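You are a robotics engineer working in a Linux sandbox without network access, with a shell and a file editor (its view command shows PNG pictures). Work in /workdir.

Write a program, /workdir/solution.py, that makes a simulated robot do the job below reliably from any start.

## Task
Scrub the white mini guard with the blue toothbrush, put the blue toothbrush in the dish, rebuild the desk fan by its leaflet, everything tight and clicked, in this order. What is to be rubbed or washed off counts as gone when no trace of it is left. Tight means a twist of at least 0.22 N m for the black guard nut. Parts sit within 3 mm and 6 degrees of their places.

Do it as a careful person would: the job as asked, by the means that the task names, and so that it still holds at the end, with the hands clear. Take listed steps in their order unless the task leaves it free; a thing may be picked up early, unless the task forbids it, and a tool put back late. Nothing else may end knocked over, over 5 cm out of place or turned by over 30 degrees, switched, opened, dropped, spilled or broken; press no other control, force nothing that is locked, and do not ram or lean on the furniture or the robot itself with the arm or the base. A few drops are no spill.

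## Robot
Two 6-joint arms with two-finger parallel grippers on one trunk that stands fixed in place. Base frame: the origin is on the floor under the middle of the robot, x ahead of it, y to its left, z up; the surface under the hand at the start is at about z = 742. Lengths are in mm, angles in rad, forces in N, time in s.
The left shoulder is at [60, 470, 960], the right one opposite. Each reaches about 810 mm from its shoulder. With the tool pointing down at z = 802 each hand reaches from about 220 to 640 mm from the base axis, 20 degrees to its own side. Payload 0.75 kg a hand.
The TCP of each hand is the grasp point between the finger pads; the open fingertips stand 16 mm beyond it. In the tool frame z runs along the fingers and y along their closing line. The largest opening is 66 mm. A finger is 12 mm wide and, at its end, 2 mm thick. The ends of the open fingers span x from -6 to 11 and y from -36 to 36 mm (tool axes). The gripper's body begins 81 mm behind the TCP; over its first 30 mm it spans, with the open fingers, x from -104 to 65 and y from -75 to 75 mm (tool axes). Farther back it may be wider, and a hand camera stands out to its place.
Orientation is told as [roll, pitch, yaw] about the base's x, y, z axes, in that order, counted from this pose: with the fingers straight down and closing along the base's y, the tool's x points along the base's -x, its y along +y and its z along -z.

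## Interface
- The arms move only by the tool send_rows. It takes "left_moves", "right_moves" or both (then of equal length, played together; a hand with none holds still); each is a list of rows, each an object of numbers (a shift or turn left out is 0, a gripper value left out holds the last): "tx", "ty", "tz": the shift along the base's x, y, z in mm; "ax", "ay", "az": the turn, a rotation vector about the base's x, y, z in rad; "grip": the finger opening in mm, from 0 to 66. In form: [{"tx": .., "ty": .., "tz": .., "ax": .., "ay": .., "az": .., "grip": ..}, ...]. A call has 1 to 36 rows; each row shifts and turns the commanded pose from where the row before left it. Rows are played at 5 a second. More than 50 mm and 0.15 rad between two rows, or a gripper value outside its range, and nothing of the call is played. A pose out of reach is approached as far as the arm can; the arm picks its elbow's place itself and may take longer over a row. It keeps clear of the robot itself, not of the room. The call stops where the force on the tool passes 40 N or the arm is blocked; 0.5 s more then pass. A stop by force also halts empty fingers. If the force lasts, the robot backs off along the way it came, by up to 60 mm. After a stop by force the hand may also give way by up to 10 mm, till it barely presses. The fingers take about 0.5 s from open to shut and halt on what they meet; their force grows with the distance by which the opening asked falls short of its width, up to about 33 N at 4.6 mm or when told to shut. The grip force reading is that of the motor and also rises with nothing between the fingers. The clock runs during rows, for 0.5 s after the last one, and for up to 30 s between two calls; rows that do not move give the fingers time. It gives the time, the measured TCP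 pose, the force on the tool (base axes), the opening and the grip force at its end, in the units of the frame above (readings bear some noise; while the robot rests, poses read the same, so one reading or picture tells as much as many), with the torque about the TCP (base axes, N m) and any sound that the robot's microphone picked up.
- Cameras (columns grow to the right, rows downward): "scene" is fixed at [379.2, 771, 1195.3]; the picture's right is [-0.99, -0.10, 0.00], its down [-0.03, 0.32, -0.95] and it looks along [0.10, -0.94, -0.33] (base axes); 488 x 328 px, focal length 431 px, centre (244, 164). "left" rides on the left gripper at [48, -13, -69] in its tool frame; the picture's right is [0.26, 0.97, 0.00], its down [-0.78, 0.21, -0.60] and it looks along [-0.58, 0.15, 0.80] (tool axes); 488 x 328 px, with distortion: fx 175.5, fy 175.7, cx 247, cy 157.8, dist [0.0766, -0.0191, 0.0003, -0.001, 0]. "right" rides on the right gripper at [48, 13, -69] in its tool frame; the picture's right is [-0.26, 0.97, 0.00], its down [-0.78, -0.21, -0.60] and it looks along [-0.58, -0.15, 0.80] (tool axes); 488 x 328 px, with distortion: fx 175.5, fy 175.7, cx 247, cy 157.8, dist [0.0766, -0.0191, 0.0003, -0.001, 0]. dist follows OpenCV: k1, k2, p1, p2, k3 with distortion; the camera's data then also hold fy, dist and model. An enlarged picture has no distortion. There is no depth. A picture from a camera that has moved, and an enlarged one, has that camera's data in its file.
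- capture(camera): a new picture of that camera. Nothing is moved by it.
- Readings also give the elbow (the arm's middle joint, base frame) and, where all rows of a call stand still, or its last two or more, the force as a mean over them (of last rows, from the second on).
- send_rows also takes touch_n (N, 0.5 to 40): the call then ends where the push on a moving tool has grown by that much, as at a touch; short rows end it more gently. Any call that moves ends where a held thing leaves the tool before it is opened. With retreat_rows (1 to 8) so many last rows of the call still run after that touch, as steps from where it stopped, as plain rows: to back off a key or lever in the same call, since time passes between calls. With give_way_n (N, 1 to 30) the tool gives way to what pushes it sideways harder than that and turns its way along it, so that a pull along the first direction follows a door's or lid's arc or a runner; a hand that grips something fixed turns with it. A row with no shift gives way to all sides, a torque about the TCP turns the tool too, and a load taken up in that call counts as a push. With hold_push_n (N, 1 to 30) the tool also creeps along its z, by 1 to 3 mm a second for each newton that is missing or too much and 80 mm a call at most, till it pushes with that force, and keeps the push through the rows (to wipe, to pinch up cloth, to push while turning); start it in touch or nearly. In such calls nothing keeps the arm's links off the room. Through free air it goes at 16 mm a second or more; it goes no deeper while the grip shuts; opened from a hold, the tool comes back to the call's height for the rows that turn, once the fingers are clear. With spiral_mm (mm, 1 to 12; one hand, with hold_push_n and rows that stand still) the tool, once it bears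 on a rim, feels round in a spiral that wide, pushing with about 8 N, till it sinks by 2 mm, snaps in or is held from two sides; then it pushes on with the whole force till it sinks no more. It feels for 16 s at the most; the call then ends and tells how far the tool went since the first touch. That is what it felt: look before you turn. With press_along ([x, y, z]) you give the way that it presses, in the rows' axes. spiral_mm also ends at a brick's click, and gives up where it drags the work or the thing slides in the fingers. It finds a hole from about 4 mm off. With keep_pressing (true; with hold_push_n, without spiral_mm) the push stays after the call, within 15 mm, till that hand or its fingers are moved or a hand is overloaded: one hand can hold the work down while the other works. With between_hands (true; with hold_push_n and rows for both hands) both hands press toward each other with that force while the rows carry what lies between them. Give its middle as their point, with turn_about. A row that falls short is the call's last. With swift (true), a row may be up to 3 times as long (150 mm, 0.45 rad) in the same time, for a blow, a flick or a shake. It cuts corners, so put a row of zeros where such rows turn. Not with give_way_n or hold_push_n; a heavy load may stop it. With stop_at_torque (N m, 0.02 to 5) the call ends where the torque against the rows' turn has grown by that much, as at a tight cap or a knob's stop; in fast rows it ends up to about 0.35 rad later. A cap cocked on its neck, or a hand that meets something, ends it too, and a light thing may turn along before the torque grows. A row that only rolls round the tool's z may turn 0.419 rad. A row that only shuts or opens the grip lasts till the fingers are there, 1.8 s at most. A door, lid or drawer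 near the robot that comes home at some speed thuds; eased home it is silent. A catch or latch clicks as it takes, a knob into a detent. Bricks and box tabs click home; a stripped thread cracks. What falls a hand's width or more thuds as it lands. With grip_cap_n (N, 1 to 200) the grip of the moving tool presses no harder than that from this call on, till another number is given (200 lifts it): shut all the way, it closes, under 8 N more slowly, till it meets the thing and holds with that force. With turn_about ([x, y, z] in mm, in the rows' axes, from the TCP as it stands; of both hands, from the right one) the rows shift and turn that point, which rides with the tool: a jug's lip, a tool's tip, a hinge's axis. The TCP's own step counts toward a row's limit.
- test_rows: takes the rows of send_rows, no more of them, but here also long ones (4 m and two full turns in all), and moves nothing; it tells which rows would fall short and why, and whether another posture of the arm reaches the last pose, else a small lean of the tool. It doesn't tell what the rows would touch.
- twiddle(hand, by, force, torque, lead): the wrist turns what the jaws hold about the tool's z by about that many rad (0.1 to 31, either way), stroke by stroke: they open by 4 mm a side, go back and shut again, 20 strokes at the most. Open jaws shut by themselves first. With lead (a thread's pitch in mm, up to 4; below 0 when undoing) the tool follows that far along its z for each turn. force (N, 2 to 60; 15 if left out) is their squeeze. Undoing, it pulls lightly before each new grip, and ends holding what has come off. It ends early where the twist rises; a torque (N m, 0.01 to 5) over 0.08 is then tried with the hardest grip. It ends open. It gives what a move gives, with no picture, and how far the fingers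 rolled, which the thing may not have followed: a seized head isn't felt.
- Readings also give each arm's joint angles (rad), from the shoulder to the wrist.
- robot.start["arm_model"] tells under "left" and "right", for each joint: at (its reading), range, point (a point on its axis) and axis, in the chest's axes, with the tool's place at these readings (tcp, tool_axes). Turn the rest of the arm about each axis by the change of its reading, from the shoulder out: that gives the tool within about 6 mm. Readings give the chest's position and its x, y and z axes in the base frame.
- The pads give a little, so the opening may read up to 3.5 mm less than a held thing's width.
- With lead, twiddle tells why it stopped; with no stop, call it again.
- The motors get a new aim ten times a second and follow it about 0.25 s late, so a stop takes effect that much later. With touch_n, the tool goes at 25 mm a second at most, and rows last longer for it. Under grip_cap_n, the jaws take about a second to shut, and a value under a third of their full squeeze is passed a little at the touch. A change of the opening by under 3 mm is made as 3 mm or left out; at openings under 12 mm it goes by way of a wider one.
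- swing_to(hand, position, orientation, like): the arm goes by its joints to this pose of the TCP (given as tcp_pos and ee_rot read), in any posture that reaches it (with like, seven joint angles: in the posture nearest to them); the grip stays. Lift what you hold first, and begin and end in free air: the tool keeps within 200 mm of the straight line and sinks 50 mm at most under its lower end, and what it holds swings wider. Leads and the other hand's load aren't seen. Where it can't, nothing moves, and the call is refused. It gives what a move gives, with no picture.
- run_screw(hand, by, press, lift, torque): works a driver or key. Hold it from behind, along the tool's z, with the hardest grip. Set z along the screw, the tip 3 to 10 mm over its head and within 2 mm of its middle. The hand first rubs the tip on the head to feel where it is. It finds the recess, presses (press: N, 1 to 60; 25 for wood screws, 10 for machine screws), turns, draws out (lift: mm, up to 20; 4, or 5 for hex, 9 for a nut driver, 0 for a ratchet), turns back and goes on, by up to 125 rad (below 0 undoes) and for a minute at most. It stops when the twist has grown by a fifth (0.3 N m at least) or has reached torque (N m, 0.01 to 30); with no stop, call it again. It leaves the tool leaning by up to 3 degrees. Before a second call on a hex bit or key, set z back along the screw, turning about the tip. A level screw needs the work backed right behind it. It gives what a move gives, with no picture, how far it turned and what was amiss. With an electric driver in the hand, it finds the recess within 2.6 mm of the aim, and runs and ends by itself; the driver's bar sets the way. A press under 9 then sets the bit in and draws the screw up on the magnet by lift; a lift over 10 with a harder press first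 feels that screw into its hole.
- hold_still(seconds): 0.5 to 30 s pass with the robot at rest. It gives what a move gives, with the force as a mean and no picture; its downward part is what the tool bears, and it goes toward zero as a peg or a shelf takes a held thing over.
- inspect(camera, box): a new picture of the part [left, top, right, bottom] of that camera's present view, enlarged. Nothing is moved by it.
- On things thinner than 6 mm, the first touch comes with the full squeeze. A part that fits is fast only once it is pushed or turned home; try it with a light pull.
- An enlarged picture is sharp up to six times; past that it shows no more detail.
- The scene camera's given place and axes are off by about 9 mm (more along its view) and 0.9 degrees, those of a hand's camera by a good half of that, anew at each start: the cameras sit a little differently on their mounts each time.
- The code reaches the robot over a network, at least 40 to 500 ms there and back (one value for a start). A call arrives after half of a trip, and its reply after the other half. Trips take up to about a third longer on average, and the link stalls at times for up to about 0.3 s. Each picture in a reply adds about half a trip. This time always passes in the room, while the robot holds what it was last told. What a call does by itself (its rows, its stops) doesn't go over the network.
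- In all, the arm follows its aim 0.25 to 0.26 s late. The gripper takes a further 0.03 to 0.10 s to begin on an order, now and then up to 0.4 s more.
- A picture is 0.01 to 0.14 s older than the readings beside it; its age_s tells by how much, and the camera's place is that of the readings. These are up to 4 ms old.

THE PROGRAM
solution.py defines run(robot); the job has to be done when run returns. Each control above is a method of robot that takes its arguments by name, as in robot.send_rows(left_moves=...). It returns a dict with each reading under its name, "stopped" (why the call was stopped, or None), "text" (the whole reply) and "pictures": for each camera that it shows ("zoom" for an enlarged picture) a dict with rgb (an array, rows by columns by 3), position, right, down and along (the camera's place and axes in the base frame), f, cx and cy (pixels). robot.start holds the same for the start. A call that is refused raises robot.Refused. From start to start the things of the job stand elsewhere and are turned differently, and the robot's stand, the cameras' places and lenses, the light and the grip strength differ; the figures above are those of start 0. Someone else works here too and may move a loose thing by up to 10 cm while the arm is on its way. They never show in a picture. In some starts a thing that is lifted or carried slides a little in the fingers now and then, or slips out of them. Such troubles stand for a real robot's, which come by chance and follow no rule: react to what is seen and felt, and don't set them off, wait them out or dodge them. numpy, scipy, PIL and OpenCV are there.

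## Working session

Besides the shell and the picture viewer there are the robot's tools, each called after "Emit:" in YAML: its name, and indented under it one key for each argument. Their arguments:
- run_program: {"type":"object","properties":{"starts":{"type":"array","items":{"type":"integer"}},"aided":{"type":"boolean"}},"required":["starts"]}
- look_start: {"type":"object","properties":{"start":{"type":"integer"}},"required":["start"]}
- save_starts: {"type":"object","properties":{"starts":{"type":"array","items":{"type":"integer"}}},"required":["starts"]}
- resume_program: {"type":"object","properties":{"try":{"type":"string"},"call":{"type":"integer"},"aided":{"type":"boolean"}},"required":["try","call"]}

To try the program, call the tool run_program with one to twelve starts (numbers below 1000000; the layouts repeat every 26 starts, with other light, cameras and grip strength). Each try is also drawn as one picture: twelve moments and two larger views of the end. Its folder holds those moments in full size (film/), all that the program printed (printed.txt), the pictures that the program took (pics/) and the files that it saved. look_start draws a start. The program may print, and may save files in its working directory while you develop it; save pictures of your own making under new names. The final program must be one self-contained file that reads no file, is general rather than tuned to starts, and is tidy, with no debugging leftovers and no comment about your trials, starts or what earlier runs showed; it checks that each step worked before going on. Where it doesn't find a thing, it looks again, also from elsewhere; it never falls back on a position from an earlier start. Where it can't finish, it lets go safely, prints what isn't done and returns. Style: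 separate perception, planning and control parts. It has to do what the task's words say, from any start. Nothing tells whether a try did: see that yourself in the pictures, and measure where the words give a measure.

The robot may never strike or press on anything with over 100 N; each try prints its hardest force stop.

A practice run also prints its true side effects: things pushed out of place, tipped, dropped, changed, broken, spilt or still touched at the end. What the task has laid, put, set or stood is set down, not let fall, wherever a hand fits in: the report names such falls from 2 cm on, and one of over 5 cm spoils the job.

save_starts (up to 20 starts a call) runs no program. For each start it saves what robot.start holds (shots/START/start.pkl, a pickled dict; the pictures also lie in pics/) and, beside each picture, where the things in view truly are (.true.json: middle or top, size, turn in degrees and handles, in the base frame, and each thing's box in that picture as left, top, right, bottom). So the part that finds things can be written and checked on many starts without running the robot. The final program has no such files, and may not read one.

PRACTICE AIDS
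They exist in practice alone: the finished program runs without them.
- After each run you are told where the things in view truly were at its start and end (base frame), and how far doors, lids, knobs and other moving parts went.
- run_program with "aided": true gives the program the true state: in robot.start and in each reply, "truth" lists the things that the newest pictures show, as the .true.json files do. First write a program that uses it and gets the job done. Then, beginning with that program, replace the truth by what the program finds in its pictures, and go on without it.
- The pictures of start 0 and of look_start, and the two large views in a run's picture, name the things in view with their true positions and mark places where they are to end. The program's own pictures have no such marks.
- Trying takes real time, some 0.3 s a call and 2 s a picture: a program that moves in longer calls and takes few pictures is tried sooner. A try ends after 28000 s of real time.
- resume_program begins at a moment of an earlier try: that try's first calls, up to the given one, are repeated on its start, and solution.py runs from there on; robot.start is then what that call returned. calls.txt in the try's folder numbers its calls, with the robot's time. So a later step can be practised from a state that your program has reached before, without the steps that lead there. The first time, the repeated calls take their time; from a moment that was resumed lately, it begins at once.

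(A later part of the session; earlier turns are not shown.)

```bash
cd /workdir && wc -l src/*.py && cat build.sh && cat dev/e1.py
```

```text
    18 src/00_head.py
   192 src/10_geometry.py
    40 src/12_solids.py
   222 src/20_views.py
   171 src/30_fit.py
    73 src/32_find.py
   145 src/35_parts.py
   125 src/38_bench.py
   352 src/50_plan.py
   253 src/60_arm.py
   304 src/70_hands.py
   339 src/80_job.py
  2234 total
#!/bin/bash
# ./build.sh final | ./build.sh [install args, e.g. "resume=('027_start14','impeller'),stop='teal'"]
cd /workdir
if [ "$1" = final ]; then cat src/*.py | grep -v '#DEV$' > solution.py; else
(echo "import os;os.environ['OMP_NUM_THREADS']=os.environ['OPENBLAS_NUM_THREADS']='1'"; cat src/*.py; echo "import sys;sys.path.insert(0,'/workdir/dev');import spy;spy.install(globals(),$1)") > solution.py; fi
mkdir -p /tmp/chk && cd /tmp/chk && python3 /workdir/solution.py
h=job.hands;b=job.bench;br=b.brush;arm=job.right
job.fetch(br,job.brush_bed);h.put_back(br);h.examine(br)
for sgn in(1,-1,-1,-1,1,1):
    way=sgn*unit(np.cross(UP,br.pose[:3,0]));t=job.planner.rolling_touch(way);arm=h.touch(*t)
    for shift in (-4 * UP, 19 * way - 7 * UP, 19 * way + 25 * UP):
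        arm.line(shifted(t[1], shift), 3)
        if shift[2]<0: say('POSE',six(difference(arm.pose,t[1])),arm.reading('ft_force'))
    h.examine(br)
```

```bash
cd /workdir && cat src/80_job.py
```

```text
# ======================================================================
# Control: the job
# ======================================================================

SHAFT_TIP, BOSS_TOP, STUD_TOP = 49.0, 19.5, 9.0
NUT_LOOSE, NUT_TIGHT, IMPELLER_LOOSE, CAP_LOOSE = 10.0, 2.7, 21.0, 42.5
NUT_PITCH, NUT_STROKE, FINAL_TWIST = 1.5, 5.6, 0.37
IN_DISH = raised(BRUSH.lying, 3)


class Job:
    """The steps of the task. Each one starts from how things stand, so that it can be tried again."""

    TRIES = 8

    def __init__(self, robot):
        self.hands = Hands(robot)
        self.bench, self.planner, self.link = self.hands.bench, self.hands.planner, self.hands.link
        self.left, self.right = self.hands.arms.values()
        self.gauged = {}
        self.dusty_level = None

    def steps(self):
        return [("find the things", self.hands.get_bearings),
                ("scrub the white guard", self.scrub),
                ("put the toothbrush in the dish", self.stow_brush),
                ("clear the small parts from round the motor", self.clear_motor),
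                ("mount the white guard", self.mount_white_guard),
                ("tighten the guard nut", self.mount_nut),
                ("click the impeller on", self.mount_impeller),
                ("mount the teal guard", self.mount_teal_guard),
                ("click the far rim cap on", functools.partial(self.mount_cap, 1)),
                ("click the near rim cap on", functools.partial(self.mount_cap, -1))]

    def run(self):
        to_do = self.steps()
        while to_do and self.persist(*to_do[0]):
            to_do.pop(0)
        self.persist("clear the hands", self.clear_hands)
        print("Not done: " + "; ".join(name for name, _ in to_do) if to_do else "The job is done.")

    def persist(self, name, step):
        for attempt in range(self.TRIES):
            try:
                if attempt:
                    self.hands.recover()
                step()
                return True
            except Trouble as trouble:
                print(f"Trying to {name}: {trouble}.")
        return False

    def clear_hands(self):
        for arm in (self.left, self.right):
            if arm.load is self.bench.brush:
                self.stow_brush()
            elif arm.load is not None:
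                self.hands.put_back(arm.load)
        for arm in (self.left, self.right):
            self.hands.park(arm)

    def locate(self, thing):
        if thing.lost:
            self.hands.search(thing)

    def fetch(self, thing, seat):
        """Gets a thing into a hand that can bring it to its seat; returns that hand and the pose to leave it in."""
        self.hands.put_back(thing)
        self.locate(thing)
        for _ in range(4):
            leg, final = self.planner.next_leg(thing, seat)
            arm = self.hands.pick(thing, leg)
            if final:
                return arm, leg.end
            self.hands.set_down(arm, leg.end)
        raise Trouble(f"the {thing.part.name} gets no nearer to its place")

    # ---- the brush

    @property
    def brush_bed(self):
        return self.bench.dish.pose @ IN_DISH

    def fetch_brush(self):
        """Gets the brush into the right hand by its head. If it has been dropped, it is first laid on its bristles."""
        brush = self.bench.brush
        self.hands.put_back(brush)
        self.locate(brush)
        for _ in range(8):
            roll = roll_of(brush.pose)
            way = math.copysign(1, roll) * unit(np.cross(UP, brush.pose[:3, 0]))
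            if abs(roll) < 0.35 and least(self.planner.holds(BRUSH, brush.pose, self.bench.solids(brush), sides=BRUSH.hands)) < 30:
                self.fetch(brush, self.brush_bed)
                return
            if abs(roll) >= 0.35 and (touch := self.planner.rolling_touch(way)):
                arm = self.hands.touch(*touch)
                for shift in (-4 * UP, 19 * way - 7 * UP, 19 * way + 25 * UP):
                    arm.line(shifted(touch[1], shift), 3)
            else:
                leg = self.planner.rescuing_leg()
                self.hands.set_down(self.hands.pick(brush, leg), leg.end)
            self.hands.examine(brush)
        raise Trouble("the toothbrush does not come to lie on its bristles")

    def scrub(self):
        """The left hand holds the guard and turns it, since the brush would drag it along."""
        guard = self.bench.white
        self.hands.put_back(guard)
        self.locate(guard)
        if leg := self.planner.scrubbing_leg():
            self.hands.set_down(self.hands.pick(guard, leg), leg.end)
        for _ in range(16):
            if not (spots := self.look_for_dust()):
                return
            leg, strokes = self.prepare_brush(spots)
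            self.hands.turn_in_place(self.hands.pick(guard, leg), inverse(leg.start) @ leg.end)
            for stroke in strokes:
                self.rub([guard.pose @ inverse(leg.end) @ T for T in stroke.ends])
            self.hands.release(self.hands.use("left"), guard.pose)
        raise Trouble("the dust does not come off")

    def look_for_dust(self):
        guard, arm = self.bench.white, self.hands.use("left")
        levels = np.full(DUST_BINS, math.nan)
        for turn in (0.0, 0.9, -0.9):
            self.hands.face(arm, guard.pose[:3, 3], 250, turn, 0.0, 0.17)
            self.hands.match(guard, [self.hands.glance(arm, guard)], leeway(5, 0.5, 0.02, 0.08), 16)
            levels = np.where(np.isnan(levels), dustiness(arm.close_up(guard.pose[:3, 3], 82), guard.pose), levels)
            if np.isnan(levels).sum() <= 2:
                self.dusty_level = self.dusty_level or np.nanmedian(levels)
                return dust_spots(np.nan_to_num(levels), 0.55 * self.dusty_level)
        raise Trouble("part of the white guard can't be seen")

    def prepare_brush(self, spots):
        """Sees to it that the right hand holds the brush well by its head; returns the hold and the strokes to make.

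        Rubbing shifts the brush in the fingers. Once that hinders the strokes, it is set down and taken anew.
        """
        brush, arm = self.bench.brush, self.right
        for _ in range(4):
            if arm.load is not brush:
                self.fetch_brush()
            self.hands.check_grasp(arm)
            slid = apply(arm.grasp, [2.5, 0, 16]) - BRUSH_HEAD
            say('   grasp',slid,'%.2f'%math.asin(-arm.grasp[0,2]),'spots',np.degrees(spots).round()) #DEV
            if abs(slid[0]) < 7 and abs(slid[2]) < 4 and abs(arm.grasp[0, 2]) < 0.28:
                leg, strokes = self.planner.scrubbing_hold(arm.grasp, spots)
                if strokes or not self.planner.scrubbing_hold(BRUSH.grasps[1].tool, spots)[1]:
                    return leg, strokes
            self.hands.put_back(brush)
        raise Trouble("the toothbrush keeps sliding in the fingers")

    def rub(self, ends, force=4.5, count=14):
        """Brushes to and fro between two poses of the brush."""
        arm = self.right
        near, far = (T @ arm.grasp for T in ends)
        self.hands.travel(arm, raised(near, 25))
        arm.reach(raised(near, 8), 8, 2)
        arm.line(near, 4)
        joints = [arm.kin.joints(T) for T in between(near, far, 9, 1) + between(far, near, 9, 1)]
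        arm.send(arm.aims(np.tile(joints, (count, 1)) + force * arm.yielding()))
        say('   rub',difference(arm.pose,near)[:3],arm.reading('ft_force'),'tilt %.2f'%tilt_of(ends[0]),difference(self.left.pose,self.bench.white.pose@self.left.grasp)[:3]) #DEV
        arm.line(raised(near, 25), 8)

    def stow_brush(self):
        brush, dish, arm = self.bench.brush, self.bench.dish, self.hands.use("right")
        if arm.load is not brush:
            self.locate(brush)
            if self.brush_in_dish():
                return
            self.fetch_brush()
        self.locate(dish)
        self.hands.face(arm, dish.middle, 260)
        self.hands.match(dish, [self.hands.glance(arm, dish)], leeway(4, 0.5, 0.003, 0.03))
        self.hands.set_down(arm, min(alike(DISH, dish.pose, 2), key=lambda T: strain(arm.kin, T @ IN_DISH @ arm.grasp)) @ IN_DISH)
        self.hands.measure(arm, brush, leeway(4, 3, 0.05, 0.04))
        if not self.brush_in_dish():
            raise Trouble("the toothbrush does not lie in the dish")

    def brush_in_dish(self):
        ends = apply(inverse(self.bench.dish.pose) @ self.bench.brush.pose, [(-93, 0, 23), (93, 0, 14)])
        return (np.abs(ends) < [110, 24, 22]).all()

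    # ---- the fan

    def gauge(self, base):
        """Has each hand measure a part that others are to be mounted on."""
        for side in SIDES:
            self.hands.measure(self.hands.use(side), base, leeway(3, 2, 0.005, 0.03))
            self.gauged[side, base] = base.pose

    def seat(self, base, height, along=0.0):
        """The pose on the motor's top, or on the white guard, that is so high and so far toward the motor's neck."""
        way = math.copysign(1, base.pose[:3, 0] @ self.bench.motor.pose[:3, 0])
        return base.pose @ pose(p=[way * along, 0, height + (MOTOR_TOP if base.part is MOTOR else 0)])

    def mount(self, thing, base, seat, gates):
        """Fetches a part and lowers it onto its seat; returns the arm, which still holds it."""
        arm, end = self.fetch(thing, seat)
        self.hands.fit_on(arm, self.gauged[arm.side, base] @ inverse(base.pose) @ end, gates)
        thing.mounted = True
        return arm

    def confirm(self, arm, thing, seat, height=2.5):
        """Checks that a part sits on its seat, as an arm sees them."""
        thing.mounted = False
        self.hands.measure(arm, thing, leeway(3, 3, 0.03, 0.03))
        off = inverse(seat) @ thing.pose
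        turn = abs(wrap(yaw_of(off), thing.part.period)) if thing.part.period else 0
        if norm(off[:2, 3]) > 3 or abs(off[2, 3]) > height or max(tilt_of(off), turn) > 0.09:
            raise Trouble(f"the {thing.part.name} does not sit in its place")
        thing.mounted = True

    def clear_motor(self):
        bench = self.bench
        cover = np.vstack([placed(WHITE_GUARD.solids, self.seat(bench.motor, 0)),
                           placed(TEAL_GUARD.solids, self.seat(bench.motor, TAB_TOP))])
        seats = [self.seat(bench.motor, NUT_LOOSE)] + [self.seat(bench.motor, CAP_LOOSE, s * PIN_REACH) for s in BOTH]
        for thing, seat in zip([bench.nut, *bench.caps], seats):
            self.hands.put_back(thing)
            self.locate(thing)
            if leg := self.planner.clearing_leg(thing, seat, cover):
                self.hands.set_down(self.hands.pick(thing, leg), leg.end)
        self.gauge(bench.motor)

    def mount_white_guard(self):
        guard, motor = self.bench.white, self.bench.motor
        seat = self.seat(motor, 0)
        if not guard.mounted:
            self.hands.release(self.mount(guard, motor, seat, [BOSS_TOP, STUD_TOP]))
        self.confirm(self.hands.use("right"), guard, seat)

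    def mount_nut(self):
        nut, motor = self.bench.nut, self.bench.motor
        if not nut.mounted:
            self.hands.release(self.mount(nut, motor, self.seat(motor, NUT_LOOSE), [BOSS_TOP - NUT_LOOSE]))
        arm = self.hands.use("right")
        self.confirm(arm, nut, self.seat(motor, (NUT_LOOSE + NUT_TIGHT) / 2), 6.5)
        self.run_nut_down(arm)
        self.tighten_nut(arm)
        nut.pose = self.seat(motor, NUT_TIGHT)
        self.confirm(arm, nut, nut.pose)
        self.gauge(self.bench.white)

    def over_nut(self, arm, roll):
        """The upright tool pose that grips the nut's top, above the studs, at this roll of the wrist."""
        tips = self.seat(self.bench.motor, STUD_TOP + 3)[:3, 3]
        tips[2] = max(tips[2], self.bench.nut.pose[2, 3] + 6)
        return pose(tool_rotation(bearing(tips - arm.kin.shoulder) - roll), tips + 16 * UP)

    def approach_nut(self, arm, roll):
        arm.set_fingers(66)
        self.hands.travel(arm, raised(self.over_nut(arm, roll), 45))
        arm.reach(raised(self.over_nut(arm, roll), 16), 10, 1.5)
        arm.line(self.over_nut(arm, roll), 6)

    def grip_nut(self, arm, roll, force):
        goal = self.over_nut(arm, roll)
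        for _ in range(3):
            arm.settle(goal, 0.8)
            arm.relax()
            if norm(difference(arm.pose, goal)[:3]) < 2.5:
                break
        arm.set_fingers(0, force)
        if abs(arm.opening - NUT.width) > 3:
            arm.set_fingers(66)
            raise Trouble("the fingers have missed the nut")

    def run_nut_down(self, arm):
        """Spins the nut in a light grip until it bears; the open fingers go back outside the studs."""
        nut = self.bench.nut
        self.approach_nut(arm, -NUT_STROKE / 2)
        for _ in range(12):
            self.grip_nut(arm, -NUT_STROKE / 2, 12)
            stopped = arm.roll(NUT_STROKE, 0.41, stop_at_torque=0.15)
            if stopped:
                arm.relax()
            arm.set_fingers(66)
            if stopped or arm.roll(-NUT_STROKE, 0.41):
                arm.line(raised(arm.pose, 30))
                return
            nut.pose = raised(nut.pose, -NUT_PITCH * NUT_STROKE / (2 * math.pi))
        raise Trouble("the nut turns without getting tight")

    def tighten_nut(self, arm):
        self.approach_nut(arm, -1.0)
        self.grip_nut(arm, -1.0, 200)
        twist = 0.0
        for count in range(45):
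            stopped = arm.roll(0.025 if count < 3 or twist > 0.12 else 0.07, 0.04)
            twist = arm.reading("moment")[2]
            if stopped or twist > FINAL_TWIST:
                break
        above_studs = arm.pose[2, 3] - 16 > self.seat(self.bench.motor, STUD_TOP - 1)[2, 3]
        arm.relax()
        arm.set_fingers(66)
        arm.line(raised(arm.pose, 45))
        if twist < 0.8 * FINAL_TWIST or not above_studs:
            raise Trouble("the nut is not tight yet")

    def click_home(self, thing):
        """Presses a mounted part down until it snaps: in the grip first, then with the fingertips."""
        def snapped():
            return "snap" in "".join(self.link.sounds).rpartition("pop")[2]

        if arm := self.hands.holder(thing):
            arm.press(19, snapped)
            self.hands.release(arm)
        if not snapped() and (touch := self.planner.pressing_touch(thing)):
            arm = self.hands.touch(*touch)
            arm.press(34, snapped)
            arm.line(raised(arm.pose, 25))
        if not snapped():
            raise Trouble(f"the {thing.part.name} has not clicked")

    def mount_impeller(self):
        impeller, motor = self.bench.impeller, self.bench.motor
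        if not impeller.mounted:
            self.link.sounds.clear()
            self.mount(impeller, motor, self.seat(motor, IMPELLER_LOOSE), [SHAFT_TIP - IMPELLER_LOOSE])
        self.click_home(impeller)

    def mount_teal_guard(self):
        guard, white = self.bench.teal, self.bench.white
        seat = self.seat(white, TAB_TOP)
        if not guard.mounted:
            self.hands.release(self.mount(guard, white, seat, [16]))
        self.confirm(self.hands.use("right"), guard, seat)

    def mount_cap(self, end):
        cap, white = self.bench.caps[end < 0], self.bench.white
        if not cap.mounted:
            self.link.sounds.clear()
            self.mount(cap, white, self.seat(white, CAP_LOOSE, end * PIN_REACH), [11.5])
        self.click_home(cap)


def run(robot):
    Job(robot).run()
```

```bash
cd /workdir && cat src/70_hands.py
```

```text
# ======================================================================
# Control: looking at things and handling them
# ======================================================================

class Lost(Trouble):
    """A thing is not where it was last seen."""

    def __init__(self, thing):
        super().__init__(f"the {thing.part.name} is not where it was")
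        thing.lost = True


class Askew(Trouble):
    """A held thing can't be made out where the fingers should have it."""


# The left camera's place, the point that it looks at and the hand's yaw; the right arm mirrors them.
SURVEY = [((300, 200, 1090), (430, 0), 1.1), ((450, 330, 1060), (480, 100), 0.8), ((240, 300, 1050), (560, 150), 0.5),
          ((330, 230, 1150), (620, -40), 0.2), ((470, 220, 1080), (620, 200), 0.0), ((250, 220, 1040), (400, -60), -0.2),
          ((330, 400, 1080), (500, 80), -0.5), ((260, 330, 1140), (560, -20), -0.8), ((500, 330, 1060), (560, 0), -1.1),
          ((380, 260, 1050), (400, 200), -1.4), ((300, 420, 1100), (560, 200), -1.6), ((520, 300, 1120), (420, -20), -1.9),
          ((400, 330, 1060), (330, 40), -2.3), ((460, 280, 1100), (520, 120), -2.7)]
BRUSH_PARKING = pose(tool_rotation(0.5), [300, -270, 990])
GOOD_FIT = 0.4


def survey_pose(kin, eye, target, yaw):
    mirror = np.array([1, -kin.sign, 1])
    R = tool_rotation(-yaw * kin.sign)
    looks, wanted = R @ unit([-0.3, -0.1 * kin.sign, 0.96]), unit(mirror * (np.r_[target, 750] - eye))
    R = rot(unit(np.cross(looks, wanted)) * math.acos(looks @ wanted)) @ R
    return pose(R, mirror * eye - R @ kin.nominal_mount[:3, 3])


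class Hands:
    """What both arms can do with the things on the bench."""

    def __init__(self, robot):
        self.link = Link(robot)
        self.arms = {side: Arm(self.link, side) for side in SIDES}
        self.bench = Bench()
        self.planner = Planner(self.bench, {side: arm.kin for side, arm in self.arms.items()})
        self.survey_shifts = itertools.cycle((0, 40, 80))

    def other(self, arm):
        return next(a for a in self.arms.values() if a is not arm)

    def obstacles(self, arm):
        """The solids that an arm has to keep clear of, the other hand among them."""
        other = self.other(arm)
        hand = [solid(z - 20, z + 20, x, y, r=20) for x, y, z in apply(other.pose, hand_points(round(other.opening))[::2])]
        return np.vstack([self.bench.solids(arm.load, other.load), hand])

    def travel(self, arm, goal):
        legs = route(arm.kin, arm.pose, goal, arm.points, self.obstacles(arm), self.bench.floor(goal[:3, 3]))
        for leg in legs:
            arm.follow(leg, 24 if arm.load else 34)
            if arm.adrift or leg is legs[-1]:
                arm.come_to_rest()

    def park(self, arm):
        goal = BRUSH_PARKING if arm.load is self.bench.brush and arm.side == "right" else arm.parking
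        if norm(difference(arm.pose, goal)[:3]) > 40:
            self.travel(arm, goal)

    def use(self, side):
        """An arm, once the other one is out of its way."""
        self.park(self.other(self.arms[side]))
        return self.arms[side]

    def holder(self, thing):
        return next((arm for arm in self.arms.values() if arm.load is thing), None)

    # ---- looking

    def survey(self):
        """Wide and narrow views of the whole bench from every empty hand, from other places than last time."""
        arms, wide, narrow = [arm for arm in self.arms.values() if arm.load is None], [], []
        shift = next(self.survey_shifts)
        for arm in arms:
            if arm.opening < 60:
                arm.set_fingers(66)
        for eye, target, yaw in SURVEY:
            ways = {arm: arm.kin.joints(survey_pose(arm.kin, np.add(eye, [0, shift, 0]), target, yaw)) - arm.joints for arm in arms}
            shares = eased(3 + int(max(np.abs(way * [13, 13, 11, 7, 9, 8]).max() for way in ways.values())))
            self.link.play({arm: arm.aims(arm.joints + np.outer(shares, way)) for arm, way in ways.items()}, rest=2)
            wide += [arm.picture() for arm in arms]
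            narrow += [arm.enlarged(Arm.STEADY_BOX) for arm in arms]
        for arm in arms:
            self.park(arm)
        return wide, narrow

    def get_bearings(self):
        """Calibrates the arms and finds the things."""
        for arm in self.arms.values():
            arm.anchor()
        wide, narrow = self.survey()
        if calibrate(narrow, [arm.kin for arm in self.arms.values()]) > 1.5:
            raise Trouble("the pictures of the hands' cameras do not agree")
        for view in wide:
            view.place()
        if missing := self.bench.take_stock(wide, narrow):
            raise Trouble("not found: " + ", ".join(thing.part.name for thing in missing))
        self.bench.furnish()

    def face(self, arm, target, distance, turn=0.0, lean=0.0, aim=0.13):
        self.travel(arm, vantage(arm.kin, target, distance, arm.points, self.obstacles(arm), turn, lean, aim))

    @staticmethod
    def glance(arm, thing):
        return arm.close_up(thing.middle, thing.part.radius + 16)

    @staticmethod
    def match(thing, views, freedom, reach=10.0):
        """Corrects a thing's pose by these views of it; returns how far it was off."""
        fit = fit_edges(thing.part.edges, thing.pose, views, freedom, reach)
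        if thing.part.rating(fit) < GOOD_FIT:
            raise Lost(thing)
        off, thing.pose = norm(difference(fit.pose, thing.pose)[:3]), fit.pose
        return off

    def two_views(self, arm, thing):
        views = []
        for turn in (-0.8, 0.8):
            self.face(arm, thing.middle, 150 + 0.8 * thing.part.radius, turn, 0.35, 0.2)
            views.append(self.glance(arm, thing))
        return views

    def measure(self, arm, thing, freedom):
        """Corrects a thing's pose by close views from two sides."""
        self.match(thing, self.two_views(arm, thing), freedom)

    def watcher(self, point):
        """The arm that is best placed to look at a point, with its fingers out of the way."""
        arm = self.use(min(self.arms.values(), key=lambda a: norm(point - a.kin.shoulder)).side)
        if arm.load is None and arm.opening < 60:
            arm.set_fingers(66)
        return arm

    def examine(self, thing):
        """Sees from close by how a thing lies that may have tipped or turned over."""
        part, views = thing.part, self.two_views(self.watcher(thing.middle), thing)
        fit = part.fit_tumbled(thing.pose, views)
        say('   examined',part.name,'%.2f'%part.rating(fit),fit.pose[:3,3],'yaw %.2f roll %.2f tilt %.2f'%(yaw_of(fit.pose),roll_of(fit.pose),tilt_of(fit.pose))) #DEV
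        if part.rating(fit) < GOOD_FIT:
            raise Lost(thing)
        thing.pose, thing.lost = self.bench.levelled(part, fit.pose), False

    def search(self, thing):
        """Looks for a lost thing round where it was last seen, then all over the bench."""
        centre = self.bench.standing(thing.middle)[:3, 3]
        arm, wide, narrow = self.watcher(centre), [], []
        for turn, lean in ((-1.4, 0.1), (-0.6, 0.2), (0.0, -0.1), (0.6, 0.2), (1.4, 0.1)):
            self.face(arm, centre, 360, turn, lean, 0.33)
            wide.append(arm.picture())
            narrow.append(arm.enlarged(Arm.STEADY_BOX))
        if not self.bench.find_again(thing, wide, narrow, centre[:2] + [[-140], [140]]):
            for arm in self.arms.values():
                self.park(arm)
            if not self.bench.find_again(thing, *self.survey(), self.bench.motor.pose[:2, 3] + MAT + [[-40], [40]]):
                raise Trouble(f"the {thing.part.name} can't be found")
        self.examine(thing)

    def check_grasp(self, arm):
        """Sees how the held thing sits in the fingers by now.

        A hand hides the brush from its own camera, so it shows it to the other one.
        """
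        thing, watcher = arm.load, arm
        if thing is self.bench.brush:
            self.park(arm)
            watcher = self.other(arm)
            self.face(watcher, (arm.pose @ inverse(arm.grasp))[:3, 3] + 15 * UP, 380, 0.0, 0.9)
        thing.pose = arm.pose @ inverse(arm.grasp)
        views = [self.glance(watcher, thing)]
        self.match_held(arm, views if watcher is arm else views + [arm.close_up(apply(thing.pose, BRUSH_HEAD), 30)])

    @staticmethod
    def match_held(arm, views):
        thing, best = arm.load, Fit(None)
        pad = arm.pose @ PAD
        for pivot in (0, 0.12, -0.12, 0.24, -0.24, 0.38, -0.38, 0.55, -0.55):
            guess = pad @ pose(rot_y(pivot)) @ inverse(pad) @ thing.pose
            fit = fit_edges(thing.part.edges, guess, views, play_in_fingers(arm.pose, guess[:3, 3]), 12)
            if fit.share > 1.15 * best.share:
                best = fit
            if best.share > 0.65:
                break
        if best.share < GOOD_FIT:
            raise Askew(f"the {thing.part.name} does not sit in the fingers as it should")
        thing.pose, arm.grasp = best.pose, inverse(best.pose) @ arm.pose

    # ---- handling

    def take(self, arm, thing, grasp, freedom):
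        """Closes in on a thing from just before it, and grips it."""
        arm.reach(backed(thing.pose @ grasp.tool, 16), 12, 1.5)
        self.match(thing, [self.glance(arm, thing)], freedom, 6)
        arm.reach(thing.pose @ grasp.tool, 6, 0.7)
        arm.set_fingers(0)
        missed = apply(inverse(thing.pose @ grasp.tool), arm.pose[:3, 3])
        if arm.opening < 0.5 or abs(arm.opening - thing.part.width) > 3.5:
            arm.set_fingers(thing.part.opening)
            arm.line(backed(arm.pose, 40))
            raise Lost(thing)
        arm.load, arm.grasp = thing, grasp.tool @ pose(p=missed * [1, 0, 1])

    @staticmethod
    def release(arm, place=None):
        """Lets go of a thing that rests at a known place, or else just where the hand has it."""
        thing = arm.load
        thing.pose = arm.pose @ inverse(arm.grasp) if place is None else place
        arm.relax()
        arm.set_fingers(thing.part.opening)
        arm.load = None
        arm.line(backed(arm.pose, 40))

    def pick(self, thing, leg):
        arm, thing.pose = self.use(leg.side), leg.start
        turn = 0.04 if thing.part.period else 0.001
        arm.set_fingers(thing.part.opening)
        standoffs, solids = [backed(thing.pose @ leg.grasp.tool, way) for way in (55, 42, 30)], self.bench.solids(thing)
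        self.travel(arm, min(standoffs, key=lambda T: round(crowding(apply(T, arm.points), solids))))
        self.match(thing, [self.glance(arm, thing)], leeway(5, 0.5, 0.005, turn), 13)
        self.take(arm, thing, leg.grasp, leeway(2, 0.3, 0.003, turn / 4))
        thing.came_from = thing.pose
        arm.line(raised(arm.pose, 3), 3)
        return arm

    def set_down(self, arm, place):
        """Sets the held thing down; if its hold can't be made out, it has to be looked for afterward."""
        thing = arm.load
        if thing is not self.bench.brush:
            self.travel(arm, raised(place @ arm.grasp, 22))
        try:
            self.check_grasp(arm)
        except Askew:
            thing.lost = True
        self.travel(self.use(arm.side), raised(place @ arm.grasp, 22))
        arm.reach(raised(place @ arm.grasp, 6), 8, 1.5)
        arm.line(raised(place @ arm.grasp, -1.5), 3)
        self.release(arm, place)

    def put_back(self, thing):
        """Sets a thing down, if a hand holds it."""
        if arm := self.holder(thing):
            self.set_down(self.use(arm.side), self.planner.resting_place(thing, arm.side, arm.grasp))

    def touch(self, side, place):
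        """Lays the tips of the shut fingers on something from above; returns the arm."""
        arm = self.use(side)
        arm.set_fingers(0)
        self.travel(arm, raised(place, 15))
        arm.reach(raised(place, 4), 6)
        arm.line(raised(place, -2), 3)
        return arm

    def turn_in_place(self, arm, turn):
        """Turns a thing that has just been picked up, low over the mat, and goes on holding it down there."""
        thing = arm.load
        start, end = thing.pose, thing.pose @ turn
        arm.follow([arm.pose] + [raised(T, 9) @ arm.grasp for T in [start] + between(start, end, 10, 0.06)], 18)
        self.check_grasp(arm)
        arm.reach(raised(end @ arm.grasp, 4), 6, 2)
        arm.line(raised(end @ arm.grasp, -2), 3)
        thing.pose = thing.came_from = end

    def fit_on(self, arm, seat, gates):
        """Threads the held part onto its seat, lining it up at each of the heights where something enters it."""
        top = gates[0] + 3
        self.travel(arm, raised(seat @ arm.grasp, top + 10))
        for offset in [np.zeros(3), np.zeros(3), *(1.6 * spokes(5))]:
            arm.settle(raised(seat @ arm.grasp, top + 10), 2)
            self.check_grasp(arm)
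            if self.descend(arm, shifted(seat, offset) @ arm.grasp, gates):
                self.check_grasp(arm)
                if arm.load.pose[2, 3] - seat[2, 3] < 4:
                    return
            arm.line(raised(seat @ arm.grasp, top + 10), 6)
        raise Trouble(f"the {arm.load.part.name} does not go onto its seat")

    @staticmethod
    def descend(arm, goal, gates):
        """Lowers the hand to the goal past each gate; tells whether nothing held it up."""
        for gate in gates:
            arm.reach(raised(goal, gate + 3), 6)
            arm.line(raised(goal, gate - 9), 3)
            if arm.pose[2, 3] - goal[2, 3] > gate - 4:
                return False
        arm.line(raised(goal, -2.5), 4)
        return True

    def recover(self):
        """After trouble: notes what has left the fingers, and lifts the hands clear."""
        for arm in self.arms.values():
            if arm.load is not None:
                arm.pause()
                arm.load.pose, arm.load.lost = arm.pose @ inverse(arm.grasp), False
                if arm.opening < 0.4 * arm.load.part.width:
                    arm.load.lost, arm.load = True, None
            if arm.pose[2, 3] < 940:
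                arm.line(raised(arm.pose, 15) if arm.load else backed(arm.pose, 40), 8)
```

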